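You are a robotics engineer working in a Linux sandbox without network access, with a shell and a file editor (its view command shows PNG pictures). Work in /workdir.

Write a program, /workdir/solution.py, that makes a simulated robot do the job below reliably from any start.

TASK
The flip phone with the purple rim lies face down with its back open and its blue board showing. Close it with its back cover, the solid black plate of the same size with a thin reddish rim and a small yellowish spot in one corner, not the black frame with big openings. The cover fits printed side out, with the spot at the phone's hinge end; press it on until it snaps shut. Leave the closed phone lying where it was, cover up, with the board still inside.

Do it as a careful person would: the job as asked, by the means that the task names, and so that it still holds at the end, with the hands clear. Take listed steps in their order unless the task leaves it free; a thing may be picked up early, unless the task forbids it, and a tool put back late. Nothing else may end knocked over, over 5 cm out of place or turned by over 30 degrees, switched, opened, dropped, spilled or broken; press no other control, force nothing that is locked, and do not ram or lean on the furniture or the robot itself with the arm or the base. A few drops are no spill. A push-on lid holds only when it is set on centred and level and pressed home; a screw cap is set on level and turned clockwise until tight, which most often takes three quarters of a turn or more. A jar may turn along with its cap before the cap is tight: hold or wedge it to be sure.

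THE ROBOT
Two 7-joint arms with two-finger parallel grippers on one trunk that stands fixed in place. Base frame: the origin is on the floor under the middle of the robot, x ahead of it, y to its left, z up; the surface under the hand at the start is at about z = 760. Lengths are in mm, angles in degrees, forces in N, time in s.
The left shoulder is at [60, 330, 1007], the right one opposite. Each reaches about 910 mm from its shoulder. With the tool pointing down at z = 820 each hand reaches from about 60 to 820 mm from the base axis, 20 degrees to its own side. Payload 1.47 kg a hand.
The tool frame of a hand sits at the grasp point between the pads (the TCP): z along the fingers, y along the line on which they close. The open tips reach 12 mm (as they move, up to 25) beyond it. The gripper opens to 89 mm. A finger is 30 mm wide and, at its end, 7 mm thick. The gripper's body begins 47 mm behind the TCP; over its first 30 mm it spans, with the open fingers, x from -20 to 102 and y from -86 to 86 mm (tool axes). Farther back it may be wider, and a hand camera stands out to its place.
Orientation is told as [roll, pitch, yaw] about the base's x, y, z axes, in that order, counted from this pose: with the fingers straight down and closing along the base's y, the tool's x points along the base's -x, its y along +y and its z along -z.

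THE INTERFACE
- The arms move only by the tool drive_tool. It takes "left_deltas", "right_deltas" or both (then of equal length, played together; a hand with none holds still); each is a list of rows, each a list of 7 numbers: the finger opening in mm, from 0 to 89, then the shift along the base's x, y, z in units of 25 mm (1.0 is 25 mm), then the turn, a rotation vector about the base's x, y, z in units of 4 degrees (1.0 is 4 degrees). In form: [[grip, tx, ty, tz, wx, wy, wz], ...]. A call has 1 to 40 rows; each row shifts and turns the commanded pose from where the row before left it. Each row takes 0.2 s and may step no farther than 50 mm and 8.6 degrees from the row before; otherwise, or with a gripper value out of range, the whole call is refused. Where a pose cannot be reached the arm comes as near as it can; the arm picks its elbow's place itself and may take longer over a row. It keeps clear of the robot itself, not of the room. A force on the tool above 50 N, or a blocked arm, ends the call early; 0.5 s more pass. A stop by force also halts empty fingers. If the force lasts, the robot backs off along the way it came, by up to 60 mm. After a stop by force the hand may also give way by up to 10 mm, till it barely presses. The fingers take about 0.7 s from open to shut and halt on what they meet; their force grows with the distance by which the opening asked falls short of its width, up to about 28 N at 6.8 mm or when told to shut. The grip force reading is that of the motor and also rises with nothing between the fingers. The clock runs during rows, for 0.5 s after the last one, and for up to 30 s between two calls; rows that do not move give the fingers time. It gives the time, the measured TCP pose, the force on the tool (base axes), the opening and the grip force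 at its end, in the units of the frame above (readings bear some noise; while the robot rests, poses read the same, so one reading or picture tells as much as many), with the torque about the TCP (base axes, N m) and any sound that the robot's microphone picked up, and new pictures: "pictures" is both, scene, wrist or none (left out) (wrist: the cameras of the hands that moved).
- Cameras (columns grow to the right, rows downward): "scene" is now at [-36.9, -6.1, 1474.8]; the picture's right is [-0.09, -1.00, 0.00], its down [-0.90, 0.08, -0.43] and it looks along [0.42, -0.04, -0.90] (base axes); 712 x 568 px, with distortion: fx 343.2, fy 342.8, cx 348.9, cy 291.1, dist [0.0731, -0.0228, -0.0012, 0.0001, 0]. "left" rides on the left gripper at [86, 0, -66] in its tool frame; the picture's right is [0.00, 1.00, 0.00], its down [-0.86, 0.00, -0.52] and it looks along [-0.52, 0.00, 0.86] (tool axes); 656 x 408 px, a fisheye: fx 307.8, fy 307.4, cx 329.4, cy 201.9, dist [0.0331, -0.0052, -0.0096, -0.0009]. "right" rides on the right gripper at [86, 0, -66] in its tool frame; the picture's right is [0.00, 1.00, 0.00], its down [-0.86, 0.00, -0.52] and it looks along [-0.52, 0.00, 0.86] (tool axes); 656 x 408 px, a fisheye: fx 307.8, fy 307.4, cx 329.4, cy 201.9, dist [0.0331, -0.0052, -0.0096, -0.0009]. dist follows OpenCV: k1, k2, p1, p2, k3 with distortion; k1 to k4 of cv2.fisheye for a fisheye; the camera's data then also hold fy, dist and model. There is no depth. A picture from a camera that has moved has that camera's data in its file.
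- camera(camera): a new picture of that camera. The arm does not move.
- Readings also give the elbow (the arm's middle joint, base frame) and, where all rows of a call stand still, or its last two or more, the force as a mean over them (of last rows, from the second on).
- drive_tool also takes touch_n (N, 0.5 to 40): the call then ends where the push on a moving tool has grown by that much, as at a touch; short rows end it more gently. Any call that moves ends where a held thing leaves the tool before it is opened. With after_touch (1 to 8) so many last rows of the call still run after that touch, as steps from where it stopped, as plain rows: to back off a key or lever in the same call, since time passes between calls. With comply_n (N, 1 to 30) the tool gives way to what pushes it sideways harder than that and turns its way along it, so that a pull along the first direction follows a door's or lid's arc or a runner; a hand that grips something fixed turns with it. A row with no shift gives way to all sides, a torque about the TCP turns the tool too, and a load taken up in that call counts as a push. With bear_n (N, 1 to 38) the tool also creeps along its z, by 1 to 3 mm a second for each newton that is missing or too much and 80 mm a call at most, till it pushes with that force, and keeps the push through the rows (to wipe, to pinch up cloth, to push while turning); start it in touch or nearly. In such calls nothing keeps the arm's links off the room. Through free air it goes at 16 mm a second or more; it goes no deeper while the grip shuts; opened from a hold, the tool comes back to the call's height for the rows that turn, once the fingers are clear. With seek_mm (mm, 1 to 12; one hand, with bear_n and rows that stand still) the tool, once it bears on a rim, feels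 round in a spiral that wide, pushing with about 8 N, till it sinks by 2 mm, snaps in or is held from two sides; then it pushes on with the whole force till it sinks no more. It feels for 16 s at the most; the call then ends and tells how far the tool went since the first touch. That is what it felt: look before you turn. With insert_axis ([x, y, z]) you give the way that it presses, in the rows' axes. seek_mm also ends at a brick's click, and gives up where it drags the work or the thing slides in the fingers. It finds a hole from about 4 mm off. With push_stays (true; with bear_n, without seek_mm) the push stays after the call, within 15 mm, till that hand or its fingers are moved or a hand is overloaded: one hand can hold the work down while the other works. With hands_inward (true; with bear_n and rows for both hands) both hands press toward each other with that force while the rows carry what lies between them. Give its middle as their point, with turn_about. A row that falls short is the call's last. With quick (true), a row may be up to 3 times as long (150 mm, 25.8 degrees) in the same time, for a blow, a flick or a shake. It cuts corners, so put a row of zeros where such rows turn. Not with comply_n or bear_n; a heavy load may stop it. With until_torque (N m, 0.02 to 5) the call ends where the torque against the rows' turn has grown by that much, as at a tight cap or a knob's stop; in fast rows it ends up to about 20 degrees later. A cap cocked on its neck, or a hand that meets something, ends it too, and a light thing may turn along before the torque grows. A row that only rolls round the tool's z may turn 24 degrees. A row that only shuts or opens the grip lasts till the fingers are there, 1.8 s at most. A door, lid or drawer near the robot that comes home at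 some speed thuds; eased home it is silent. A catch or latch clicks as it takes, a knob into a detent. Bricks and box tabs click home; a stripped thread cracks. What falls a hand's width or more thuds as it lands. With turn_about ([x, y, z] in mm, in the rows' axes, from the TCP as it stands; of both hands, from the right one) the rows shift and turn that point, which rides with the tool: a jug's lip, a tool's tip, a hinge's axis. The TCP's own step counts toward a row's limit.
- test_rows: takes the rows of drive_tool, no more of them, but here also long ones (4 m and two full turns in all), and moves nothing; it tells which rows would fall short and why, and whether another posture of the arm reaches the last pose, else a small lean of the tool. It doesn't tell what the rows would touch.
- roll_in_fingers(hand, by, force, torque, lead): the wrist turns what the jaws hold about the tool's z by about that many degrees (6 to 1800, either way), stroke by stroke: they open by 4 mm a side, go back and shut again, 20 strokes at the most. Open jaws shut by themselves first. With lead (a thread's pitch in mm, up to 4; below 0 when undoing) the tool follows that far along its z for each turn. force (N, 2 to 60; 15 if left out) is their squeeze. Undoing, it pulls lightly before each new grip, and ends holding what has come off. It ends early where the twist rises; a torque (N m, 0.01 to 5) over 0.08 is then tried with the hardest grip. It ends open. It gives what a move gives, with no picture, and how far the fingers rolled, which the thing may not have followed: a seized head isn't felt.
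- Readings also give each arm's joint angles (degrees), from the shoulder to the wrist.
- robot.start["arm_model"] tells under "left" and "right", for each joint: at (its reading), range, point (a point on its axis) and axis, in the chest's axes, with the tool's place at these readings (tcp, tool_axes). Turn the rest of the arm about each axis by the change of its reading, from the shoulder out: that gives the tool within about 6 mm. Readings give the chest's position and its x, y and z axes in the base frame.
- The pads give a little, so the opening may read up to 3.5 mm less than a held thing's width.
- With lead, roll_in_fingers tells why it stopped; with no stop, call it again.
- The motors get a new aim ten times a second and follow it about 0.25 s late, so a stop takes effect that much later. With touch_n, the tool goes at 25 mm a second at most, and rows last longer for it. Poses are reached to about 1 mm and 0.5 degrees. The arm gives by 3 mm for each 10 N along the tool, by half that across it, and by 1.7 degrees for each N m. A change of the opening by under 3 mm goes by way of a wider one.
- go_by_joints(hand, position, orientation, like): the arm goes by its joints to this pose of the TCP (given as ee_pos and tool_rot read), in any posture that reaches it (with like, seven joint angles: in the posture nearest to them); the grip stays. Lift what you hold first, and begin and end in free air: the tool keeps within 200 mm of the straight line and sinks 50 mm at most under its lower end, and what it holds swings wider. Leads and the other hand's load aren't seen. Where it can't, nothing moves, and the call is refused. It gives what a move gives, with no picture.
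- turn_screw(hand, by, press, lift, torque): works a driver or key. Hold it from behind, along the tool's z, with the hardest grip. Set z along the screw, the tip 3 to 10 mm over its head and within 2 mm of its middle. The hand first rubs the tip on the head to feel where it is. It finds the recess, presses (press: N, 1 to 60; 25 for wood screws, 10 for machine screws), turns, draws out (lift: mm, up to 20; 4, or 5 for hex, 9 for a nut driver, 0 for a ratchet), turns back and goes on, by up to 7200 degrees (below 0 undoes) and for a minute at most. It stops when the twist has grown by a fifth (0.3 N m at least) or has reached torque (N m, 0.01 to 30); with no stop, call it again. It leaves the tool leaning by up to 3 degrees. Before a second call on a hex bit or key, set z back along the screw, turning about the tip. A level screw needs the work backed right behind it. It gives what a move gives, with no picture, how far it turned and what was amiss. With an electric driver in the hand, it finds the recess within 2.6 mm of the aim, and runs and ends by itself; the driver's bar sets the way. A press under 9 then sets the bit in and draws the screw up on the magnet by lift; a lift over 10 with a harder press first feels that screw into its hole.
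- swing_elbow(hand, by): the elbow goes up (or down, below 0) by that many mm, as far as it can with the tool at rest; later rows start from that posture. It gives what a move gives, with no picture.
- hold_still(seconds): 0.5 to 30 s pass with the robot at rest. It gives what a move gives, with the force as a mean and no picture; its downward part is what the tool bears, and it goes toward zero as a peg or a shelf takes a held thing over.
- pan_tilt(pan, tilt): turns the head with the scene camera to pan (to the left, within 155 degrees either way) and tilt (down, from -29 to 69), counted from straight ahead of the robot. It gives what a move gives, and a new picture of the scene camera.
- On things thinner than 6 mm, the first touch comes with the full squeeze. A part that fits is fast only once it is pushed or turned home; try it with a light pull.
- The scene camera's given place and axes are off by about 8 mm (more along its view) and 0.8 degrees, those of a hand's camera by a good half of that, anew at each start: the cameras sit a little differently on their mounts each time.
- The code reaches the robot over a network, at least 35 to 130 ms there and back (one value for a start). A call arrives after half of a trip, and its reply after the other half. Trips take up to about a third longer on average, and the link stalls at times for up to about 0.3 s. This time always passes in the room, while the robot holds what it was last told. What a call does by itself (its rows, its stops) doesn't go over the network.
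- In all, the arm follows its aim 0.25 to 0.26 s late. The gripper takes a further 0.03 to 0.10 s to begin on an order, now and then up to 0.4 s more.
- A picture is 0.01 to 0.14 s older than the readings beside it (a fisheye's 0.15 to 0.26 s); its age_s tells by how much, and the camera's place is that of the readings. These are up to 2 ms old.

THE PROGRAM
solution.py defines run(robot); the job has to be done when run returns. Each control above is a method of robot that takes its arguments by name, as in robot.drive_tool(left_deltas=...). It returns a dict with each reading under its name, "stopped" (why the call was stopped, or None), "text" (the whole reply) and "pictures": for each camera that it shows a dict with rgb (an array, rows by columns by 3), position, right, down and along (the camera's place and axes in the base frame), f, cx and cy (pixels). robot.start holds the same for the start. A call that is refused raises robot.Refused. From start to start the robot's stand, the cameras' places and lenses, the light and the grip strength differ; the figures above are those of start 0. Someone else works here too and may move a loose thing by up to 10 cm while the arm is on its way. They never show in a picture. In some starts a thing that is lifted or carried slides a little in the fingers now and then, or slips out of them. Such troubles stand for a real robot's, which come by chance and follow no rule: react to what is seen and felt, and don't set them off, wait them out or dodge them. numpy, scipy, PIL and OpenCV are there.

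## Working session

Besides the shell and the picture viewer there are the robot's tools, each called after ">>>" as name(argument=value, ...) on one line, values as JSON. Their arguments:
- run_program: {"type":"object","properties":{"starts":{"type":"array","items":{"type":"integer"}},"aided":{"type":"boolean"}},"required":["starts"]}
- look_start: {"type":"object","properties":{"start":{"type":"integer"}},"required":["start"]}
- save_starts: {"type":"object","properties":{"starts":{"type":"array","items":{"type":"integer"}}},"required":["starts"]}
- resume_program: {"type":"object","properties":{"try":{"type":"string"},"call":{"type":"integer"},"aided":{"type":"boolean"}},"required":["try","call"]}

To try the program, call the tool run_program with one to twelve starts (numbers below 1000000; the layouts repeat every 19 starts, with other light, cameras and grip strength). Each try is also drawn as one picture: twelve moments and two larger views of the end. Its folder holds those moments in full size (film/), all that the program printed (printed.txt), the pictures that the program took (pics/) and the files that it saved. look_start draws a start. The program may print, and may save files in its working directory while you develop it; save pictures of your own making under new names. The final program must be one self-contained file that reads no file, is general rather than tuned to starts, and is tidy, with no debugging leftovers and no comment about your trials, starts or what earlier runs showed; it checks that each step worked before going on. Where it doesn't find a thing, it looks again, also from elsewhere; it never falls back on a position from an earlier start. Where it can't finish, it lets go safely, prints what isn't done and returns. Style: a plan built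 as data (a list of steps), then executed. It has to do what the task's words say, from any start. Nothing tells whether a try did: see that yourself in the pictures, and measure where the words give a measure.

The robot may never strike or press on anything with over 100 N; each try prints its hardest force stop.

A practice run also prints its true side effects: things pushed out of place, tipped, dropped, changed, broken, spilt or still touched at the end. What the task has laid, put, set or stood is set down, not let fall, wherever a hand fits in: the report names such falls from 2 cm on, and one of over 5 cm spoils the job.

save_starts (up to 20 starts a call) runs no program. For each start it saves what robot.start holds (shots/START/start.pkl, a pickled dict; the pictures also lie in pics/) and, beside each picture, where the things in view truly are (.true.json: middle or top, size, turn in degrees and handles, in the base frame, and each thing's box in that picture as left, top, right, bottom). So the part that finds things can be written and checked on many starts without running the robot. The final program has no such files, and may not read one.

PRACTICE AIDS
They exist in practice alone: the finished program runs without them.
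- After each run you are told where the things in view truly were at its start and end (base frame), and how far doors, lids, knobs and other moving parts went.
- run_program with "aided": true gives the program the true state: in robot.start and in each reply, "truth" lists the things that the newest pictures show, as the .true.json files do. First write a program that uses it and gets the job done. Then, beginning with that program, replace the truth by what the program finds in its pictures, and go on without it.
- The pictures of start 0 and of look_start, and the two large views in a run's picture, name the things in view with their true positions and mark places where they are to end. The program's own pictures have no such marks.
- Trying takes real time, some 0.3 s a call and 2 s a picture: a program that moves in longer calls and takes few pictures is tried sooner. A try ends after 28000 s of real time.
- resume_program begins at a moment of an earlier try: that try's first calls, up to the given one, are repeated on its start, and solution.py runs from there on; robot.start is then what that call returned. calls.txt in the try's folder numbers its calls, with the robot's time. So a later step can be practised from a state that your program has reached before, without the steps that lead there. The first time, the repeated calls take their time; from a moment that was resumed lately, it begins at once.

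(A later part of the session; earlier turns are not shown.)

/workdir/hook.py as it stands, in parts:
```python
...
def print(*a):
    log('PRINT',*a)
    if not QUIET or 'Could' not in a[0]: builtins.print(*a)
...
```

>>> run_program(starts=[36,37,38,39,40,41,42,43,44,45,46,47])

```text
start 36: the program ran to its end; ended at 83 s after 50 calls; force stops 0; side effects: none; picture: runs/024_start36/film.png
truly, at the start (base frame, mm): flip phone middle [380.0, 100.0, 773.0], turned 90.0 degrees; inverter carton middle [630.0, -329.0, 796.0], turned 105.0 degrees; alcohol spray trigger middle [540.0, 370.0, 940.0], turned to -0.0 degrees (shut 0.0, open 20.0); screen guard pack middle [671.0, -272.0, 763.0], turned 100.0 degrees; navy round cell middle [707.0, -177.0, 769.0], turned 92.0 degrees; earphone cable offcut middle [746.0, -283.0, 764.0]; tissue shred middle [744.0, -207.0, 771.0]; wide cable plug middle [751.0, -294.0, 764.0], turned 78.0 degrees; keypad phone middle [752.0, -201.0, 765.0], turned -6.0 degrees; tissue wisp middle [732.0, -153.0, 771.0]; parts tray middle [535.0, 200.0, 768.0], turned 90.0 degrees; alcohol spray middle [540.0, 400.0, 872.0], turned 90.0 degrees; phone main board middle [380.0, 100.0, 774.0], turned 90.0 degrees; fine tweezers leg middle [785.0, -269.0, 763.0], turned to -0.0 degrees (shut 0.0, open 3.0); dead battery tin middle [535.0, 318.0, 777.0], turned 90.0 degrees; flip phone lid middle [380.0, 100.0, 763.0], turned to -0.0 degrees (shut 0.0, open 160.0)
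truly, at the end (base frame, mm): flip phone middle [379.0, 100.0, 773.0], turned 90.0 degrees; phone back cover middle [379.0, 100.0, 780.0], turned 90.0 degrees; phone main board middle [379.0, 100.0, 774.0], turned 90.0 degrees; flip phone lid middle [379.0, 100.0, 763.0], turned to -0.0 degrees (shut 0.0, open 160.0); parts tray middle [535.0, 200.0, 768.0], turned 90.0 degrees; alcohol spray trigger middle [540.0, 370.0, 940.0], turned to -0.0 degrees (shut 0.0, open 20.0); dead battery tin middle [535.0, 318.0, 777.0], turned 90.0 degrees; alcohol spray middle [540.0, 400.0, 872.0], turned 90.0 degrees; plastic jar middle [678.0, 12.0, 801.0], turned 86.0 degrees; radio board middle [708.0, 99.0, 761.0], turned 98.0 degrees; glue tube middle [725.0, 123.0, 782.0], turned 58.0 degrees; folded bubble wrap middle [706.0, 214.0, 768.0], turned 73.0 degrees; loudspeaker middle [701.0, -54.0, 773.0], turned 90.0 degrees; bright round cell middle [759.0, 164.0, 785.0], turned 70.0 degrees; card reader case lid middle [758.0, 175.0, 775.0], turned 117.0 degrees; card reader middle [758.0, 175.0, 765.0], turned 117.0 degrees
truly, parts that move: alcohol spray trigger turns from 0 (shut) to 20 (open) degrees: -0 at the start, -0 to -0 on the way, -0 at the end; fine tweezers leg turns from 0 (shut) to 3 (open) degrees: -0 at the start, -0 to -0 on the way, -0 at the end; flip phone lid turns from 0 (shut) to 160 (open) degrees: -0 at the start, -0 to 0.5 on the way, -0 at the end; battery spring pins slides from 0 (shut) to 3 (open) mm: -0 at the start, -0 to -0 on the way, -0 at the end; display spring pins slides from 0 (shut) to 1 (open) mm: -0 at the start, -0 to -0 on the way, -0 at the end
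The phone is shut.

start 37: the program ran to its end; ended at 87 s after 51 calls; force stops 0; side effects: none; picture: runs/024_start37/film.png
truly, at the start (base frame, mm): flip phone middle [380.0, 100.0, 773.0], turned 90.0 degrees; alcohol spray trigger middle [540.0, 370.0, 940.0], turned to -0.0 degrees (shut 0.0, open 20.0); phone main board middle [380.0, 100.0, 774.0], turned 90.0 degrees; flip phone lid middle [380.0, 100.0, 763.0], turned to -0.0 degrees (shut 0.0, open 160.0); parts tray middle [535.0, 200.0, 768.0], turned 90.0 degrees; phone back cover middle [380.0, -80.0, 761.0], turned 90.0 degrees; dead battery tin middle [535.0, 318.0, 777.0], turned 90.0 degrees; alcohol spray middle [540.0, 400.0, 872.0], turned 90.0 degrees; inverter carton middle [630.0, -329.0, 796.0], turned 105.0 degrees; plastic jar middle [678.0, 12.0, 801.0], turned 86.0 degrees; folded bubble wrap middle [706.0, 214.0, 768.0], turned 73.0 degrees; glue tube middle [725.0, 123.0, 782.0], turned 58.0 degrees; screen guard pack middle [671.0, -272.0, 763.0], turned 100.0 degrees; navy round cell middle [707.0, -177.0, 769.0], turned 92.0 degrees; radio board middle [708.0, 99.0, 761.0], turned 98.0 degrees; loudspeaker middle [701.0, -54.0, 773.0], turned 90.0 degrees
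truly, at the end (base frame, mm): flip phone middle [380.0, 101.0, 773.0], turned 90.0 degrees; phone back cover middle [380.0, 101.0, 780.0], turned 90.0 degrees; phone main board middle [380.0, 101.0, 774.0], turned 90.0 degrees; flip phone lid middle [380.0, 101.0, 763.0], turned to -0.0 degrees (shut 0.0, open 160.0); parts tray middle [535.0, 200.0, 768.0], turned 90.0 degrees; alcohol spray trigger middle [540.0, 370.0, 940.0], turned to -0.0 degrees (shut 0.0, open 20.0); dead battery tin middle [535.0, 318.0, 777.0], turned 90.0 degrees; alcohol spray middle [540.0, 400.0, 872.0], turned 90.0 degrees; plastic jar middle [678.0, 12.0, 801.0], turned 86.0 degrees; radio board middle [708.0, 99.0, 761.0], turned 98.0 degrees; glue tube middle [725.0, 123.0, 782.0], turned 58.0 degrees; folded bubble wrap middle [706.0, 214.0, 768.0], turned 73.0 degrees; loudspeaker middle [701.0, -54.0, 773.0], turned 90.0 degrees; bright round cell middle [759.0, 164.0, 785.0], turned 70.0 degrees; card reader case lid middle [758.0, 175.0, 775.0], turned 117.0 degrees; card reader middle [758.0, 175.0, 765.0], turned 117.0 degrees
truly, parts that move: alcohol spray trigger turns from 0 (shut) to 20 (open) degrees: -0 at the start, -0 to -0 on the way, -0 at the end; flip phone lid turns from 0 (shut) to 160 (open) degrees: -0 at the start, -0 to 0.5 on the way, -0 at the end; battery spring pins slides from 0 (shut) to 3 (open) mm: -0 at the start, -0 to -0 on the way, -0 at the end; display spring pins slides from 0 (shut) to 1 (open) mm: -0 at the start, -0 to -0 on the way, -0 at the end
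The phone is shut.

start 38: the program ran to its end; ended at 84 s after 51 calls; force stops 0; side effects: none; picture: runs/024_start38/film.png
truly, at the start (base frame, mm): flip phone middle [430.0, 100.0, 773.0], turned 90.0 degrees; battery spring pins middle [420.0, 92.0, 775.0], slid to -0.0 (shut 0.0, open 3.0); phone main board middle [430.0, 100.0, 774.0], turned 90.0 degrees; display spring pins middle [388.0, 100.0, 771.0], slid to -0.0 (shut 0.0, open 1.0); flip phone lid middle [430.0, 100.0, 763.0], turned to -0.0 degrees (shut 0.0, open 160.0); inverter carton middle [680.0, -329.0, 796.0], turned 105.0 degrees; alcohol spray trigger middle [590.0, 370.0, 940.0], turned to -0.0 degrees (shut 0.0, open 20.0); parts tray middle [585.0, 200.0, 768.0], turned 90.0 degrees; screen guard pack middle [721.0, -272.0, 763.0], turned 100.0 degrees; dead battery tin middle [585.0, 318.0, 777.0], turned 90.0 degrees; phone back cover middle [430.0, -80.0, 761.0], turned 90.0 degrees; navy round cell middle [757.0, -177.0, 769.0], turned 92.0 degrees; wall charger middle [670.0, -536.0, 853.0], turned 0.0 degrees; alcohol spray middle [590.0, 400.0, 872.0], turned 90.0 degrees; earphone cable offcut middle [796.0, -283.0, 764.0]; tissue shred middle [794.0, -207.0, 771.0]
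truly, at the end (base frame, mm): flip phone middle [428.0, 100.0, 773.0], turned 90.0 degrees; phone back cover middle [428.0, 100.0, 780.0], turned 90.0 degrees; phone main board middle [428.0, 100.0, 774.0], turned 90.0 degrees; flip phone lid middle [428.0, 100.0, 763.0], turned to -0.0 degrees (shut 0.0, open 160.0); parts tray middle [585.0, 200.0, 768.0], turned 90.0 degrees; alcohol spray trigger middle [590.0, 370.0, 940.0], turned to -0.0 degrees (shut 0.0, open 20.0); dead battery tin middle [585.0, 318.0, 777.0], turned 90.0 degrees; plastic jar middle [728.0, 12.0, 801.0], turned 86.0 degrees; alcohol spray middle [590.0, 400.0, 872.0], turned 90.0 degrees; radio board middle [758.0, 99.0, 761.0], turned 98.0 degrees; glue tube middle [775.0, 123.0, 782.0], turned 58.0 degrees; folded bubble wrap middle [756.0, 214.0, 768.0], turned 73.0 degrees; loudspeaker middle [751.0, -54.0, 773.0], turned 90.0 degrees; bright round cell middle [809.0, 164.0, 785.0], turned 70.0 degrees; card reader case lid middle [808.0, 175.0, 775.0], turned 117.0 degrees; card reader middle [808.0, 175.0, 765.0], turned 117.0 degrees
truly, parts that move: battery spring pins slides from 0 (shut) to 3 (open) mm: -0 at the start, -0 to -0 on the way, -0 at the end; display spring pins slides from 0 (shut) to 1 (open) mm: -0 at the start, -0 to -0 on the way, -0 at the end; flip phone lid turns from 0 (shut) to 160 (open) degrees: -0 at the start, -0 to -0 on the way, -0 at the end; alcohol spray trigger turns from 0 (shut) to 20 (open) degrees: -0 at the start, -0 to -0 on the way, -0 at the end; fine tweezers leg turns from 0 (shut) to 3 (open) degrees: -0 at the start, -0 to -0 on the way, -0 at the end
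The phone is shut.

start 39: the program ran to its end; ended at 87 s after 48 calls; force stops 0; side effects: none; picture: runs/024_start39/film.png
truly, at the start (base frame, mm): flip phone middle [380.0, 50.0, 773.0], turned 90.0 degrees; inverter carton middle [630.0, -379.0, 796.0], turned 105.0 degrees; alcohol spray trigger middle [540.0, 320.0, 940.0], turned to -0.0 degrees (shut 0.0, open 20.0); phone main board middle [380.0, 50.0, 774.0], turned 90.0 degrees; battery spring pins middle [370.0, 42.0, 775.0], slid to -0.0 (shut 0.0, open 3.0); parts tray middle [535.0, 150.0, 768.0], turned 90.0 degrees; flip phone lid middle [380.0, 50.0, 763.0], turned to -0.0 degrees (shut 0.0, open 160.0); display spring pins middle [338.0, 50.0, 771.0], slid to -0.0 (shut 0.0, open 1.0); screen guard pack middle [671.0, -322.0, 763.0], turned 100.0 degrees; navy round cell middle [707.0, -227.0, 769.0], turned 92.0 degrees; dead battery tin middle [535.0, 268.0, 777.0], turned 90.0 degrees; tissue shred middle [744.0, -257.0, 771.0]; tissue wisp middle [732.0, -203.0, 771.0]; alcohol spray middle [540.0, 350.0, 872.0], turned 90.0 degrees; keypad phone middle [752.0, -251.0, 765.0], turned -6.0 degrees; earphone cable offcut middle [746.0, -333.0, 764.0]
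truly, at the end (base frame, mm): flip phone middle [380.0, 50.0, 773.0], turned 90.0 degrees; phone back cover middle [380.0, 50.0, 780.0], turned 90.0 degrees; phone main board middle [380.0, 50.0, 774.0], turned 90.0 degrees; flip phone lid middle [380.0, 50.0, 763.0], turned to -0.0 degrees (shut 0.0, open 160.0); parts tray middle [535.0, 150.0, 768.0], turned 90.0 degrees; alcohol spray trigger middle [540.0, 320.0, 940.0], turned to -0.0 degrees (shut 0.0, open 20.0); dead battery tin middle [535.0, 268.0, 777.0], turned 90.0 degrees; alcohol spray middle [540.0, 350.0, 872.0], turned 90.0 degrees; plastic jar middle [678.0, -38.0, 801.0], turned 86.0 degrees; radio board middle [708.0, 49.0, 761.0], turned 98.0 degrees; glue tube middle [725.0, 73.0, 782.0], turned 58.0 degrees; folded bubble wrap middle [706.0, 164.0, 768.0], turned 73.0 degrees; loudspeaker middle [701.0, -104.0, 773.0], turned 90.0 degrees; bright round cell middle [759.0, 114.0, 785.0], turned 70.0 degrees; card reader case lid middle [758.0, 125.0, 775.0], turned 117.0 degrees; card reader middle [758.0, 125.0, 765.0], turned 117.0 degrees
truly, parts that move: alcohol spray trigger turns from 0 (shut) to 20 (open) degrees: -0 at the start, -0 to -0 on the way, -0 at the end; battery spring pins slides from 0 (shut) to 3 (open) mm: -0 at the start, -0 to -0 on the way, -0 at the end; flip phone lid turns from 0 (shut) to 160 (open) degrees: -0 at the start, -0 to -0 on the way, -0 at the end; display spring pins slides from 0 (shut) to 1 (open) mm: -0 at the start, -0 to -0 on the way, -0 at the end; fine tweezers leg turns from 0 (shut) to 3 (open) degrees: -0 at the start, -0 to -0 on the way, -0 at the end
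The phone is shut.

start 40: the program ran to its end; ended at 86 s after 54 calls; force stops 0; side effects: none; picture: runs/024_start40/film.png
truly, at the start (base frame, mm): flip phone middle [380.0, 100.0, 773.0], turned 90.0 degrees; alcohol spray trigger middle [540.0, 370.0, 940.0], turned to -0.0 degrees (shut 0.0, open 20.0); phone main board middle [380.0, 100.0, 774.0], turned 90.0 degrees; alcohol spray middle [540.0, 400.0, 872.0], turned 90.0 degrees; flip phone lid middle [380.0, 100.0, 763.0], turned to -0.0 degrees (shut 0.0, open 160.0); parts tray middle [535.0, 200.0, 768.0], turned 90.0 degrees; dead battery tin middle [535.0, 318.0, 777.0], turned 90.0 degrees; phone back cover middle [380.0, -80.0, 761.0], turned 90.0 degrees; inverter carton middle [630.0, -329.0, 796.0], turned 105.0 degrees; plastic jar middle [678.0, 12.0, 801.0], turned 86.0 degrees; screen guard pack middle [671.0, -272.0, 763.0], turned 100.0 degrees; navy round cell middle [707.0, -177.0, 769.0], turned 92.0 degrees; folded bubble wrap middle [706.0, 214.0, 768.0], turned 73.0 degrees; loudspeaker middle [701.0, -54.0, 773.0], turned 90.0 degrees; tissue wisp middle [732.0, -153.0, 771.0]; small display frame middle [719.0, -110.0, 761.0], turned 102.0 degrees
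truly, at the end (base frame, mm): flip phone middle [380.0, 101.0, 773.0], turned 90.0 degrees; phone back cover middle [380.0, 101.0, 780.0], turned 90.0 degrees; phone main board middle [379.0, 101.0, 774.0], turned 90.0 degrees; flip phone lid middle [380.0, 101.0, 763.0], turned to -0.0 degrees (shut 0.0, open 160.0); parts tray middle [535.0, 200.0, 768.0], turned 90.0 degrees; alcohol spray trigger middle [540.0, 370.0, 940.0], turned to -0.0 degrees (shut 0.0, open 20.0); dead battery tin middle [535.0, 318.0, 777.0], turned 90.0 degrees; alcohol spray middle [540.0, 400.0, 872.0], turned 90.0 degrees; plastic jar middle [678.0, 12.0, 801.0], turned 86.0 degrees; radio board middle [708.0, 99.0, 761.0], turned 98.0 degrees; glue tube middle [725.0, 123.0, 782.0], turned 58.0 degrees; folded bubble wrap middle [706.0, 214.0, 768.0], turned 73.0 degrees; loudspeaker middle [701.0, -54.0, 773.0], turned 90.0 degrees; bright round cell middle [759.0, 164.0, 785.0], turned 70.0 degrees; card reader case lid middle [758.0, 175.0, 775.0], turned 117.0 degrees; card reader middle [758.0, 175.0, 765.0], turned 117.0 degrees
truly, parts that move: alcohol spray trigger turns from 0 (shut) to 20 (open) degrees: -0 at the start, -0 to -0 on the way, -0 at the end; flip phone lid turns from 0 (shut) to 160 (open) degrees: -0 at the start, -0 to -0 on the way, -0 at the end; battery spring pins slides from 0 (shut) to 3 (open) mm: -0 at the start, -0 to -0 on the way, -0 at the end; display spring pins slides from 0 (shut) to 1 (open) mm: -0 at the start, -0 to -0 on the way, -0 at the end
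The phone is shut.

start 41: the program ran to its end; ended at 82 s after 49 calls; force stops 0; side effects: none; picture: runs/024_start41/film.png
truly, at the start (base frame, mm): flip phone middle [430.0, 100.0, 773.0], turned 90.0 degrees; phone back cover middle [430.0, -80.0, 761.0], turned 90.0 degrees; phone main board middle [430.0, 100.0, 774.0], turned 90.0 degrees; display spring pins middle [388.0, 100.0, 771.0], slid to -0.0 (shut 0.0, open 1.0); flip phone lid middle [430.0, 100.0, 763.0], turned to -0.0 degrees (shut 0.0, open 160.0); alcohol spray trigger middle [590.0, 370.0, 940.0], turned to -0.0 degrees (shut 0.0, open 20.0); parts tray middle [585.0, 200.0, 768.0], turned 90.0 degrees; inverter carton middle [680.0, -329.0, 796.0], turned 105.0 degrees; dead battery tin middle [585.0, 318.0, 777.0], turned 90.0 degrees; alcohol spray middle [590.0, 400.0, 872.0], turned 90.0 degrees; screen guard pack middle [721.0, -272.0, 763.0], turned 100.0 degrees; navy round cell middle [757.0, -177.0, 769.0], turned 92.0 degrees; plastic jar middle [728.0, 12.0, 801.0], turned 86.0 degrees; loudspeaker middle [751.0, -54.0, 773.0], turned 90.0 degrees; tissue wisp middle [782.0, -153.0, 771.0]; small display frame middle [769.0, -110.0, 761.0], turned 102.0 degrees
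truly, at the end (base frame, mm): flip phone middle [429.0, 99.0, 773.0], turned 90.0 degrees; phone back cover middle [429.0, 99.0, 780.0], turned 90.0 degrees; phone main board middle [429.0, 99.0, 774.0], turned 90.0 degrees; flip phone lid middle [429.0, 99.0, 763.0], turned to -0.0 degrees (shut 0.0, open 160.0); parts tray middle [585.0, 200.0, 768.0], turned 90.0 degrees; alcohol spray trigger middle [590.0, 370.0, 940.0], turned to -0.0 degrees (shut 0.0, open 20.0); dead battery tin middle [585.0, 318.0, 777.0], turned 90.0 degrees; plastic jar middle [728.0, 12.0, 801.0], turned 86.0 degrees; alcohol spray middle [590.0, 400.0, 872.0], turned 90.0 degrees; radio board middle [758.0, 99.0, 761.0], turned 98.0 degrees; glue tube middle [775.0, 123.0, 782.0], turned 58.0 degrees; folded bubble wrap middle [756.0, 214.0, 768.0], turned 73.0 degrees; loudspeaker middle [751.0, -54.0, 773.0], turned 90.0 degrees; bright round cell middle [809.0, 164.0, 785.0], turned 70.0 degrees; card reader case lid middle [808.0, 175.0, 775.0], turned 117.0 degrees; card reader middle [808.0, 175.0, 765.0], turned 117.0 degrees
truly, parts that move: display spring pins slides from 0 (shut) to 1 (open) mm: -0 at the start, -0 to -0 on the way, -0 at the end; flip phone lid turns from 0 (shut) to 160 (open) degrees: -0 at the start, -0 to -0 on the way, -0 at the end; alcohol spray trigger turns from 0 (shut) to 20 (open) degrees: -0 at the start, -0 to -0 on the way, -0 at the end; battery spring pins slides from 0 (shut) to 3 (open) mm: -0 at the start, -0 to -0 on the way, -0 at the end
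The phone is shut.

start 42: the program ran to its end; ended at 90 s after 53 calls; force stops 0; side effects: none; picture: runs/024_start42/film.png
truly, at the start (base frame, mm): flip phone middle [380.0, 50.0, 773.0], turned 90.0 degrees; alcohol spray trigger middle [540.0, 320.0, 940.0], turned to -0.0 degrees (shut 0.0, open 20.0); phone main board middle [380.0, 50.0, 774.0], turned 90.0 degrees; parts tray middle [535.0, 150.0, 768.0], turned 90.0 degrees; flip phone lid middle [380.0, 50.0, 763.0], turned to -0.0 degrees (shut 0.0, open 160.0); dead battery tin middle [535.0, 268.0, 777.0], turned 90.0 degrees; alcohol spray middle [540.0, 350.0, 872.0], turned 90.0 degrees; phone back cover middle [380.0, -130.0, 761.0], turned 90.0 degrees; plastic jar middle [678.0, -38.0, 801.0], turned 86.0 degrees; folded bubble wrap middle [706.0, 164.0, 768.0], turned 73.0 degrees; glue tube middle [725.0, 73.0, 782.0], turned 58.0 degrees; radio board middle [708.0, 49.0, 761.0], turned 98.0 degrees; inverter carton middle [630.0, -379.0, 796.0], turned 105.0 degrees; bright round cell middle [759.0, 114.0, 785.0], turned 70.0 degrees; card reader case lid middle [758.0, 125.0, 775.0], turned 117.0 degrees; card reader middle [758.0, 125.0, 765.0], turned 117.0 degrees
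truly, at the end (base frame, mm): flip phone middle [380.0, 51.0, 773.0], turned 90.0 degrees; phone back cover middle [380.0, 51.0, 780.0], turned 90.0 degrees; phone main board middle [380.0, 51.0, 774.0], turned 90.0 degrees; flip phone lid middle [380.0, 51.0, 763.0], turned to -0.0 degrees (shut 0.0, open 160.0); parts tray middle [535.0, 150.0, 768.0], turned 90.0 degrees; alcohol spray trigger middle [540.0, 320.0, 940.0], turned to -0.0 degrees (shut 0.0, open 20.0); dead battery tin middle [535.0, 268.0, 777.0], turned 90.0 degrees; alcohol spray middle [540.0, 350.0, 872.0], turned 90.0 degrees; plastic jar middle [678.0, -38.0, 801.0], turned 86.0 degrees; radio board middle [708.0, 49.0, 761.0], turned 98.0 degrees; glue tube middle [725.0, 73.0, 782.0], turned 58.0 degrees; folded bubble wrap middle [706.0, 164.0, 768.0], turned 73.0 degrees; loudspeaker middle [701.0, -104.0, 773.0], turned 90.0 degrees; bright round cell middle [759.0, 114.0, 785.0], turned 70.0 degrees; card reader case lid middle [758.0, 125.0, 775.0], turned 117.0 degrees; card reader middle [758.0, 125.0, 765.0], turned 117.0 degrees
truly, parts that move: alcohol spray trigger turns from 0 (shut) to 20 (open) degrees: -0 at the start, -0 to -0 on the way, -0 at the end; flip phone lid turns from 0 (shut) to 160 (open) degrees: -0 at the start, -0 to 0.4 on the way, -0 at the end; battery spring pins slides from 0 (shut) to 3 (open) mm: -0 at the start, -0 to -0 on the way, -0 at the end; display spring pins slides from 0 (shut) to 1 (open) mm: -0 at the start, -0 to -0 on the way, -0 at the end
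The phone is shut.

start 43: the program ran to its end; ended at 89 s after 52 calls; force stops 0; side effects: none; picture: runs/024_start43/film.png
truly, at the start (base frame, mm): flip phone middle [380.0, 100.0, 773.0], turned 90.0 degrees; alcohol spray trigger middle [540.0, 370.0, 940.0], turned to -0.0 degrees (shut 0.0, open 20.0); alcohol spray middle [540.0, 400.0, 872.0], turned 90.0 degrees; dead battery tin middle [535.0, 318.0, 777.0], turned 90.0 degrees; parts tray middle [535.0, 200.0, 768.0], turned 90.0 degrees; folded bubble wrap middle [706.0, 214.0, 768.0], turned 73.0 degrees; phone back cover middle [380.0, -80.0, 761.0], turned 90.0 degrees; flux brush middle [685.0, 430.0, 765.0], turned 94.0 degrees; toothbrush middle [730.0, 410.0, 768.0], turned 98.0 degrees; glue tube middle [725.0, 123.0, 782.0], turned 58.0 degrees; bright round cell middle [759.0, 164.0, 785.0], turned 70.0 degrees; card reader case lid middle [758.0, 175.0, 775.0], turned 117.0 degrees; card reader middle [758.0, 175.0, 765.0], turned 117.0 degrees; card reader case middle [758.0, 175.0, 767.0], turned 117.0 degrees; enamel wire middle [770.0, 158.0, 782.0]; phone main board middle [380.0, 100.0, 774.0], turned 90.0 degrees
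truly, at the end (base frame, mm): flip phone middle [380.0, 100.0, 773.0], turned 90.0 degrees; phone back cover middle [380.0, 100.0, 780.0], turned 90.0 degrees; battery spring pins middle [369.0, 92.0, 775.0], slid to -0.0 (shut 0.0, open 3.0); phone main board middle [379.0, 100.0, 774.0], turned 90.0 degrees; display spring pins middle [338.0, 100.0, 771.0], slid to -0.0 (shut 0.0, open 1.0); flip phone lid middle [380.0, 100.0, 763.0], turned to -0.0 degrees (shut 0.0, open 160.0); parts tray middle [535.0, 200.0, 768.0], turned 90.0 degrees; alcohol spray trigger middle [540.0, 370.0, 940.0], turned to -0.0 degrees (shut 0.0, open 20.0); dead battery tin middle [535.0, 318.0, 777.0], turned 90.0 degrees; alcohol spray middle [540.0, 400.0, 872.0], turned 90.0 degrees; plastic jar middle [678.0, 12.0, 801.0], turned 86.0 degrees; radio board middle [708.0, 99.0, 761.0], turned 98.0 degrees; glue tube middle [725.0, 123.0, 782.0], turned 58.0 degrees; folded bubble wrap middle [706.0, 214.0, 768.0], turned 73.0 degrees; loudspeaker middle [701.0, -54.0, 773.0], turned 90.0 degrees; bright round cell middle [759.0, 164.0, 785.0], turned 70.0 degrees
truly, parts that move: alcohol spray trigger turns from 0 (shut) to 20 (open) degrees: -0 at the start, -0 to -0 on the way, -0 at the end; battery spring pins slides from 0 (shut) to 3 (open) mm: -0 at the start, -0 to -0 on the way, -0 at the end; flip phone lid turns from 0 (shut) to 160 (open) degrees: -0 at the start, -0 to 0.5 on the way, -0 at the end; display spring pins slides from 0 (shut) to 1 (open) mm: -0 at the start, -0 to -0 on the way, -0 at the end
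The phone is shut.

start 44: the program ran to its end; ended at 119 s after 70 calls; force stops 0; side effects: none; picture: runs/024_start44/film.png
truly, at the start (base frame, mm): flip phone middle [430.0, 100.0, 773.0], turned 90.0 degrees; inverter carton middle [680.0, -329.0, 796.0], turned 105.0 degrees; alcohol spray trigger middle [590.0, 370.0, 940.0], turned to -0.0 degrees (shut 0.0, open 20.0); battery spring pins middle [420.0, 92.0, 775.0], slid to -0.0 (shut 0.0, open 3.0); phone main board middle [430.0, 100.0, 774.0], turned 90.0 degrees; display spring pins middle [388.0, 100.0, 771.0], slid to -0.0 (shut 0.0, open 1.0); flip phone lid middle [430.0, 100.0, 763.0], turned to -0.0 degrees (shut 0.0, open 160.0); screen guard pack middle [721.0, -272.0, 763.0], turned 100.0 degrees; parts tray middle [585.0, 200.0, 768.0], turned 90.0 degrees; phone back cover middle [430.0, -80.0, 761.0], turned 90.0 degrees; navy round cell middle [757.0, -177.0, 769.0], turned 92.0 degrees; wall charger middle [670.0, -536.0, 853.0], turned 0.0 degrees; alcohol spray middle [590.0, 400.0, 872.0], turned 90.0 degrees; dead battery tin middle [585.0, 318.0, 777.0], turned 90.0 degrees; tissue shred middle [794.0, -207.0, 771.0]; earphone cable offcut middle [796.0, -283.0, 764.0]
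truly, at the end (base frame, mm): flip phone middle [430.0, 100.0, 773.0], turned 90.0 degrees; phone back cover middle [430.0, 100.0, 780.0], turned 90.0 degrees; phone main board middle [430.0, 100.0, 774.0], turned 90.0 degrees; flip phone lid middle [430.0, 100.0, 763.0], turned to -0.0 degrees (shut 0.0, open 160.0); parts tray middle [585.0, 200.0, 768.0], turned 90.0 degrees; alcohol spray trigger middle [590.0, 370.0, 940.0], turned to -0.0 degrees (shut 0.0, open 20.0); dead battery tin middle [585.0, 318.0, 777.0], turned 90.0 degrees; plastic jar middle [728.0, 12.0, 801.0], turned 86.0 degrees; alcohol spray middle [590.0, 400.0, 872.0], turned 90.0 degrees; radio board middle [758.0, 99.0, 761.0], turned 98.0 degrees; glue tube middle [775.0, 123.0, 782.0], turned 58.0 degrees; folded bubble wrap middle [756.0, 214.0, 768.0], turned 73.0 degrees; loudspeaker middle [751.0, -54.0, 773.0], turned 90.0 degrees; bright round cell middle [809.0, 164.0, 785.0], turned 70.0 degrees; card reader case lid middle [808.0, 175.0, 775.0], turned 117.0 degrees; card reader middle [808.0, 175.0, 765.0], turned 117.0 degrees
truly, parts that move: alcohol spray trigger turns from 0 (shut) to 20 (open) degrees: -0 at the start, -0 to -0 on the way, -0 at the end; battery spring pins slides from 0 (shut) to 3 (open) mm: -0 at the start, -0 to -0 on the way, -0 at the end; display spring pins slides from 0 (shut) to 1 (open) mm: -0 at the start, -0 to -0 on the way, -0 at the end; flip phone lid turns from 0 (shut) to 160 (open) degrees: -0 at the start, -0 to -0 on the way, -0 at the end; fine tweezers leg turns from 0 (shut) to 3 (open) degrees: -0 at the start, -0 to -0 on the way, -0 at the end
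Could not carry the cover to the phone: the cover slipped out of the fingers.
The phone is shut.

start 45: the program ran to its end; ended at 81 s after 48 calls; force stops 0; side effects: none; picture: runs/024_start45/film.png
truly, at the start (base frame, mm): flip phone middle [380.0, 50.0, 773.0], turned 90.0 degrees; phone main board middle [380.0, 50.0, 774.0], turned 90.0 degrees; alcohol spray trigger middle [540.0, 320.0, 940.0], turned to -0.0 degrees (shut 0.0, open 20.0); flip phone lid middle [380.0, 50.0, 763.0], turned to -0.0 degrees (shut 0.0, open 160.0); parts tray middle [535.0, 150.0, 768.0], turned 90.0 degrees; dead battery tin middle [535.0, 268.0, 777.0], turned 90.0 degrees; phone back cover middle [380.0, -130.0, 761.0], turned 90.0 degrees; alcohol spray middle [540.0, 350.0, 872.0], turned 90.0 degrees; plastic jar middle [678.0, -38.0, 801.0], turned 86.0 degrees; glue tube middle [725.0, 73.0, 782.0], turned 58.0 degrees; folded bubble wrap middle [706.0, 164.0, 768.0], turned 73.0 degrees; radio board middle [708.0, 49.0, 761.0], turned 98.0 degrees; bright round cell middle [759.0, 114.0, 785.0], turned 70.0 degrees; inverter carton middle [630.0, -379.0, 796.0], turned 105.0 degrees; card reader middle [758.0, 125.0, 765.0], turned 117.0 degrees; card reader case middle [758.0, 125.0, 767.0], turned 117.0 degrees
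truly, at the end (base frame, mm): flip phone middle [379.0, 50.0, 773.0], turned 90.0 degrees; phone back cover middle [379.0, 50.0, 780.0], turned 90.0 degrees; phone main board middle [379.0, 50.0, 774.0], turned 90.0 degrees; flip phone lid middle [379.0, 50.0, 763.0], turned to -0.0 degrees (shut 0.0, open 160.0); parts tray middle [535.0, 150.0, 768.0], turned 90.0 degrees; alcohol spray trigger middle [540.0, 320.0, 940.0], turned to -0.0 degrees (shut 0.0, open 20.0); dead battery tin middle [535.0, 268.0, 777.0], turned 90.0 degrees; alcohol spray middle [540.0, 350.0, 872.0], turned 90.0 degrees; plastic jar middle [678.0, -38.0, 801.0], turned 86.0 degrees; radio board middle [708.0, 49.0, 761.0], turned 98.0 degrees; glue tube middle [725.0, 73.0, 782.0], turned 58.0 degrees; folded bubble wrap middle [706.0, 164.0, 768.0], turned 73.0 degrees; loudspeaker middle [701.0, -104.0, 773.0], turned 90.0 degrees; bright round cell middle [759.0, 114.0, 785.0], turned 70.0 degrees; card reader case lid middle [758.0, 125.0, 775.0], turned 117.0 degrees; card reader middle [758.0, 125.0, 765.0], turned 117.0 degrees
truly, parts that move: alcohol spray trigger turns from 0 (shut) to 20 (open) degrees: -0 at the start, -0 to -0 on the way, -0 at the end; flip phone lid turns from 0 (shut) to 160 (open) degrees: -0 at the start, -0 to -0 on the way, -0 at the end; battery spring pins slides from 0 (shut) to 3 (open) mm: -0 at the start, -0 to -0 on the way, -0 at the end; display spring pins slides from 0 (shut) to 1 (open) mm: -0 at the start, -0 to -0 on the way, -0 at the end
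The phone is shut.

start 46: the program ran to its end; ended at 85 s after 52 calls; force stops 0; side effects: none; picture: runs/024_start46/film.png
truly, at the start (base frame, mm): flip phone middle [380.0, 100.0, 773.0], turned 90.0 degrees; alcohol spray trigger middle [540.0, 370.0, 940.0], turned to -0.0 degrees (shut 0.0, open 20.0); phone main board middle [380.0, 100.0, 774.0], turned 90.0 degrees; phone back cover middle [380.0, -80.0, 761.0], turned 90.0 degrees; flip phone lid middle [380.0, 100.0, 763.0], turned to -0.0 degrees (shut 0.0, open 160.0); parts tray middle [535.0, 200.0, 768.0], turned 90.0 degrees; dead battery tin middle [535.0, 318.0, 777.0], turned 90.0 degrees; alcohol spray middle [540.0, 400.0, 872.0], turned 90.0 degrees; inverter carton middle [630.0, -329.0, 796.0], turned 105.0 degrees; plastic jar middle [678.0, 12.0, 801.0], turned 86.0 degrees; screen guard pack middle [671.0, -272.0, 763.0], turned 100.0 degrees; navy round cell middle [707.0, -177.0, 769.0], turned 92.0 degrees; loudspeaker middle [701.0, -54.0, 773.0], turned 90.0 degrees; folded bubble wrap middle [706.0, 214.0, 768.0], turned 73.0 degrees; small display frame middle [719.0, -110.0, 761.0], turned 102.0 degrees; tissue wisp middle [732.0, -153.0, 771.0]
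truly, at the end (base frame, mm): flip phone middle [380.0, 100.0, 773.0], turned 90.0 degrees; phone back cover middle [380.0, 100.0, 780.0], turned 90.0 degrees; phone main board middle [380.0, 100.0, 774.0], turned 90.0 degrees; flip phone lid middle [380.0, 100.0, 763.0], turned to -0.0 degrees (shut 0.0, open 160.0); parts tray middle [535.0, 200.0, 768.0], turned 90.0 degrees; alcohol spray trigger middle [540.0, 370.0, 940.0], turned to -0.0 degrees (shut 0.0, open 20.0); dead battery tin middle [535.0, 318.0, 777.0], turned 90.0 degrees; alcohol spray middle [540.0, 400.0, 872.0], turned 90.0 degrees; plastic jar middle [678.0, 12.0, 801.0], turned 86.0 degrees; radio board middle [708.0, 99.0, 761.0], turned 98.0 degrees; glue tube middle [725.0, 123.0, 782.0], turned 58.0 degrees; folded bubble wrap middle [706.0, 214.0, 768.0], turned 73.0 degrees; loudspeaker middle [701.0, -54.0, 773.0], turned 90.0 degrees; bright round cell middle [759.0, 164.0, 785.0], turned 70.0 degrees; card reader case lid middle [758.0, 175.0, 775.0], turned 117.0 degrees; card reader middle [758.0, 175.0, 765.0], turned 117.0 degrees
truly, parts that move: alcohol spray trigger turns from 0 (shut) to 20 (open) degrees: -0 at the start, -0 to -0 on the way, -0 at the end; flip phone lid turns from 0 (shut) to 160 (open) degrees: -0 at the start, -0 to -0 on the way, -0 at the end; battery spring pins slides from 0 (shut) to 3 (open) mm: -0 at the start, -0 to -0 on the way, -0 at the end; display spring pins slides from 0 (shut) to 1 (open) mm: -0 at the start, -0 to -0 on the way, -0 at the end
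The phone is shut.

start 47: the program ran to its end; ended at 213 s after 124 calls; force stops 0; side effects: none; picture: runs/024_start47/film.png
truly, at the start (base frame, mm): flip phone middle [430.0, 100.0, 773.0], turned 90.0 degrees; phone main board middle [430.0, 100.0, 774.0], turned 90.0 degrees; alcohol spray trigger middle [590.0, 370.0, 940.0], turned to -0.0 degrees (shut 0.0, open 20.0); flip phone lid middle [430.0, 100.0, 763.0], turned to -0.0 degrees (shut 0.0, open 160.0); parts tray middle [585.0, 200.0, 768.0], turned 90.0 degrees; dead battery tin middle [585.0, 318.0, 777.0], turned 90.0 degrees; alcohol spray middle [590.0, 400.0, 872.0], turned 90.0 degrees; phone back cover middle [430.0, -80.0, 761.0], turned 90.0 degrees; inverter carton middle [680.0, -329.0, 796.0], turned 105.0 degrees; plastic jar middle [728.0, 12.0, 801.0], turned 86.0 degrees; folded bubble wrap middle [756.0, 214.0, 768.0], turned 73.0 degrees; glue tube middle [775.0, 123.0, 782.0], turned 58.0 degrees; screen guard pack middle [721.0, -272.0, 763.0], turned 100.0 degrees; radio board middle [758.0, 99.0, 761.0], turned 98.0 degrees; navy round cell middle [757.0, -177.0, 769.0], turned 92.0 degrees; bright round cell middle [809.0, 164.0, 785.0], turned 70.0 degrees
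truly, at the end (base frame, mm): flip phone middle [432.0, 90.0, 773.0], turned 88.0 degrees; phone back cover middle [432.0, 90.0, 780.0], turned 88.0 degrees; phone main board middle [431.0, 90.0, 774.0], turned 88.0 degrees; flip phone lid middle [432.0, 90.0, 763.0], turned to -0.0 degrees (shut 0.0, open 160.0); parts tray middle [585.0, 200.0, 768.0], turned 90.0 degrees; alcohol spray trigger middle [590.0, 370.0, 940.0], turned to -0.0 degrees (shut 0.0, open 20.0); dead battery tin middle [585.0, 318.0, 777.0], turned 90.0 degrees; plastic jar middle [728.0, 12.0, 801.0], turned 86.0 degrees; alcohol spray middle [590.0, 400.0, 872.0], turned 90.0 degrees; radio board middle [758.0, 99.0, 761.0], turned 98.0 degrees; glue tube middle [775.0, 123.0, 782.0], turned 58.0 degrees; folded bubble wrap middle [756.0, 214.0, 768.0], turned 73.0 degrees; loudspeaker middle [751.0, -54.0, 773.0], turned 90.0 degrees; bright round cell middle [809.0, 164.0, 785.0], turned 70.0 degrees; card reader case lid middle [808.0, 175.0, 775.0], turned 117.0 degrees; card reader middle [808.0, 175.0, 765.0], turned 117.0 degrees
truly, parts that move: alcohol spray trigger turns from 0 (shut) to 20 (open) degrees: -0 at the start, -0 to -0 on the way, -0 at the end; flip phone lid turns from 0 (shut) to 160 (open) degrees: -0 at the start, -0 to 0.2 on the way, -0 at the end; battery spring pins slides from 0 (shut) to 3 (open) mm: -0 at the start, -0 to -0 on the way, -0 at the end; display spring pins slides from 0 (shut) to 1 (open) mm: -0 at the start, -0 to -0 on the way, -0 at the end
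Could not lift the cover: the cover slipped out of the fingers.
Could not line the cover up: the cover slipped out of the fingers.
Could not carry the cover to the phone: the phone is not where it was seen.
Could not put the cover down: the cover slipped out of the fingers.
The phone is shut.
```

```bash
cd /workdir && ls runs/024_start47/pics/*right.png | xargs -n1 basename | tr '\n' ' '; python - <<'E'
import glob,cv2,numpy as np,json,os
fs=sorted(glob.glob('runs/024_start47/pics/*right.png'))
fs=fs[12:32]
ims=[]
for f in fs:
    im=cv2.imread(f)[40:380,150:510]
    im=cv2.resize(im,(300,283))
    j=json.load(open(f[:-4]+'.json'))
    cv2.putText(im,os.path.basename(f)[:3]+' '+str([round(x) for x in j['position']]),(3,15),0,0.5,(0,255,255),1)
    ims.append(im)
while len(ims)%5: ims.append(np.zeros_like(ims[0]))
cv2.imwrite('m47.png',np.vstack([np.hstack(ims[i:i+5]) for i in range(0,len(ims),5)]))
E
```

```text
000_right.png 006_right.png 009_right.png 011_right.png 015_right.png 017_right.png 020_right.png 024_right.png 040_right.png 043_right.png 045_right.png 049_right.png 058_right.png 063_right.png 067_right.png 077_right.png 079_right.png 083_right.png 095_right.png 097_right.png 108_right.png 110_right.png 112_right.png 116_right.png 124_right.png 129_right.png 132_right.png 151_right.png 
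```

View /workdir/m47.png

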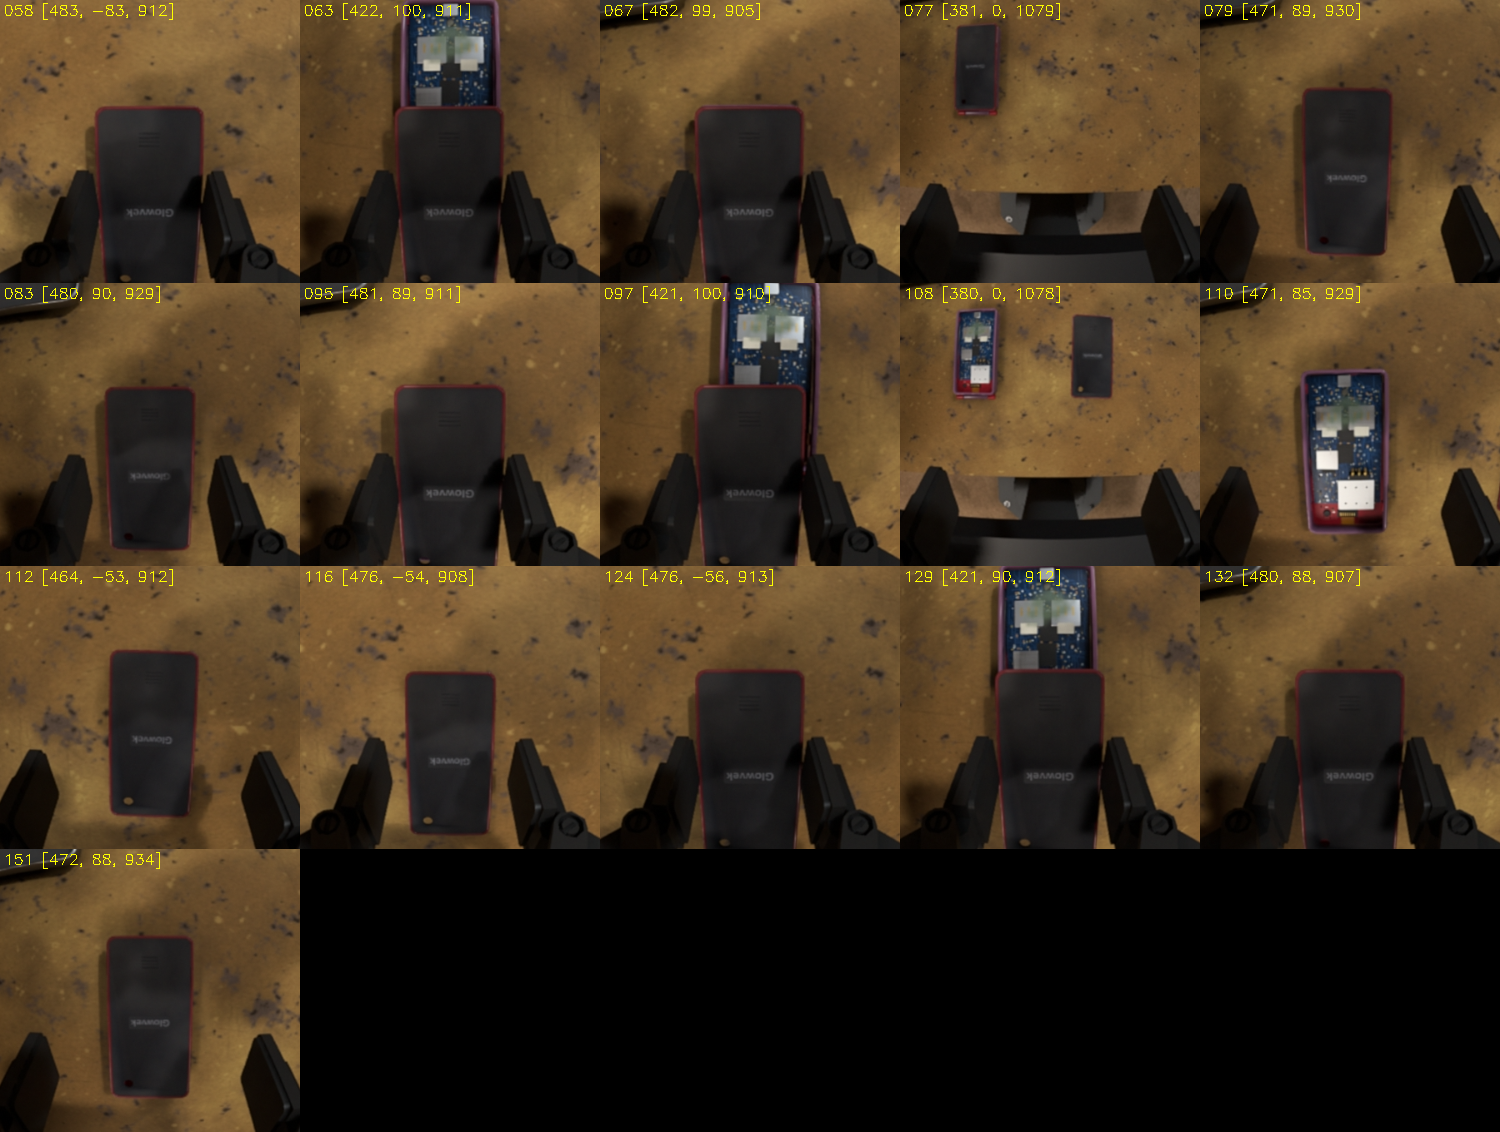

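```bash
cd /workdir && sed -n 44,62p runs/024_start47/calls.txt; python - <<'E'
import json
for n in ('058','063','067','077'):
    j=json.load(open('runs/024_start47/pics/%s_right.json'%n));print(n,{k:j[k] for k in j if k not in('dist','right','down','along')})
E
```

```text
44 80.2 s drive_tool
45 81.0 s drive_tool
46 83.6 s drive_tool
47 85.6 s drive_tool
48 87.2 s drive_tool
49 88.0 s drive_tool
50 90.0 s drive_tool
51 91.4 s drive_tool
52 92.2 s drive_tool
53 93.8 s drive_tool
54 95.2 s drive_tool
55 96.8 s drive_tool
56 98.2 s drive_tool
57 100.4 s drive_tool
58 101.9 s go_by_joints
59 103.1 s drive_tool
60 103.9 s drive_tool
61 107.0 s drive_tool
62 107.8 s drive_tool
058 {'position': [482.8, -83.0, 912.1], 'f': 307.8, 'cx': 329.4, 'cy': 201.9, 'fy': 307.4, 'model': 'fisheye', 'age_s': 0.237}
063 {'position': [422.5, 99.6, 911.0], 'f': 307.8, 'cx': 329.4, 'cy': 201.9, 'fy': 307.4, 'model': 'fisheye', 'age_s': 0.251}
067 {'position': [481.5, 98.6, 905.3], 'f': 307.8, 'cx': 329.4, 'cy': 201.9, 'fy': 307.4, 'model': 'fisheye', 'age_s': 0.23}
077 {'position': [380.7, -0.2, 1078.7], 'f': 307.8, 'cx': 329.4, 'cy': 201.9, 'fy': 307.4, 'model': 'fisheye', 'age_s': 0.227}
```

```bash
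cd /workdir && cat > probe.py <<'E'
def run(robot):
    def show(tag, r):
        t = {x['name']: x for x in r.get('truth') or []}
        print(tag, r['right_ee_pos'], r['right_width'], r['right_finger_force'], r.get('right_mean force', r['right_contact_force']),
              [(k[-5:], t[k]['centre'], t[k]['yaw'], t[k]['tilt']) for k in ('phone back cover', 'flip phone') if k in t])
    show('start', robot.start)
    def go(g, dz, n): return robot.drive_tool(right_deltas=[[g, 0, 0, dz / 25 / n, 0, 0, 0]] * n, pictures='wrist')
    show('still', go(46, 0, 3))
    if RISE: show('rise', go(46, RISE, 3))
    show('open', go(62, 0, 3))
    show('up', go(62, 35, 5))
RISE = 0
E
cp probe.py solution.py
```

```text
(no output)
```

>>> resume_program(try="024_start47", call=53, aided=true)

```text
start 47: the program ran to its end; ended at 98 s after 3 calls; force stops 0; side effects: none; picture: runs/025_start47/film.png
truly, at the start (base frame, mm): flip phone middle [430.0, 100.0, 773.0], turned 90.0 degrees; phone main board middle [430.0, 100.0, 774.0], turned 90.0 degrees; alcohol spray trigger middle [590.0, 370.0, 940.0], turned to -0.0 degrees (shut 0.0, open 20.0); flip phone lid middle [430.0, 100.0, 763.0], turned to -0.0 degrees (shut 0.0, open 160.0); parts tray middle [585.0, 200.0, 768.0], turned 90.0 degrees; dead battery tin middle [585.0, 318.0, 777.0], turned 90.0 degrees; alcohol spray middle [590.0, 400.0, 872.0], turned 90.0 degrees; phone back cover middle [430.0, -80.0, 761.0], turned 90.0 degrees; inverter carton middle [680.0, -329.0, 796.0], turned 105.0 degrees; plastic jar middle [728.0, 12.0, 801.0], turned 86.0 degrees; folded bubble wrap middle [756.0, 214.0, 768.0], turned 73.0 degrees; glue tube middle [775.0, 123.0, 782.0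], turned 58.0 degrees; screen guard pack middle [721.0, -272.0, 763.0], turned 100.0 degrees; radio board middle [758.0, 99.0, 761.0], turned 98.0 degrees; navy round cell middle [757.0, -177.0, 769.0], turned 92.0 degrees; bright round cell middle [809.0, 164.0, 785.0], turned 70.0 degrees
truly, at the end (base frame, mm): flip phone middle [430.0, 100.0, 773.0], turned 90.0 degrees; battery spring pins middle [420.0, 92.0, 775.0], slid to -0.0 (shut 0.0, open 3.0); phone main board middle [430.0, 100.0, 774.0], turned 90.0 degrees; flip phone lid middle [430.0, 100.0, 763.0], turned to -0.0 degrees (shut 0.0, open 160.0); display spring pins middle [388.0, 100.0, 771.0], slid to -0.0 (shut 0.0, open 1.0); parts tray middle [585.0, 200.0, 768.0], turned 90.0 degrees; phone back cover middle [431.0, -87.0, 761.0], turned 91.0 degrees; dead battery tin middle [585.0, 318.0, 777.0], turned 90.0 degrees; alcohol spray trigger middle [590.0, 370.0, 940.0], turned to -0.0 degrees (shut 0.0, open 20.0); plastic jar middle [728.0, 12.0, 801.0], turned 86.0 degrees; radio board middle [758.0, 99.0, 761.0], turned 98.0 degrees; alcohol spray middle [590.0, 400.0, 872.0], turned 90.0 degrees; glue tube middle [775.0, 123.0, 782.0], turned 58.0 degrees; folded bubble wrap middle [756.0, 214.0, 768.0], turned 73.0 degrees; loudspeaker middle [751.0, -54.0, 773.0], turned 90.0 degrees; bright round cell middle [809.0, 164.0, 785.0], turned 70.0 degrees
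truly, parts that move: alcohol spray trigger turns from 0 (shut) to 20 (open) degrees: -0 at the start, -0 to -0 on the way, -0 at the end; flip phone lid turns from 0 (shut) to 160 (open) degrees: -0 at the start, -0 to -0 on the way, -0 at the end; battery spring pins slides from 0 (shut) to 3 (open) mm: -0 at the start, -0 to -0 on the way, -0 at the end; display spring pins slides from 0 (shut) to 1 (open) mm: -0 at the start, -0 to -0 on the way, -0 at the end
start [431.2, 100.8, 812.2] 46.1 0.1 [-0.19, 0.29, -0.15] [('cover', [431.0, -87.0, 761.0], 91.0, 0), ('phone', [430.0, 100.0, 773.0], 90.0, 0)]
still [431.2, 100.8, 812.1] 46.1 0.1 [-0.07, 0.01, -0.02] [('cover', [431.0, -87.0, 761.0], 91.0, 0), ('phone', [430.0, 100.0, 773.0], 90.0, 0)]
open [431.2, 100.8, 812.2] 61.9 0.0 [0.07, -0.08, -0.03] [('cover', [431.0, -87.0, 761.0], 91.0, 0), ('phone', [430.0, 100.0, 773.0], 90.0, 0)]
up [430.4, 100.7, 846.7] 61.9 0.1 [-0.5, -0.6, 0.1] [('cover', [431.0, -87.0, 761.0], 91.0, 0), ('phone', [430.0, 100.0, 773.0], 90.0, 0)]
```

```bash
cd /workdir && cp core.py solution.py
```

```text
(no output)
```

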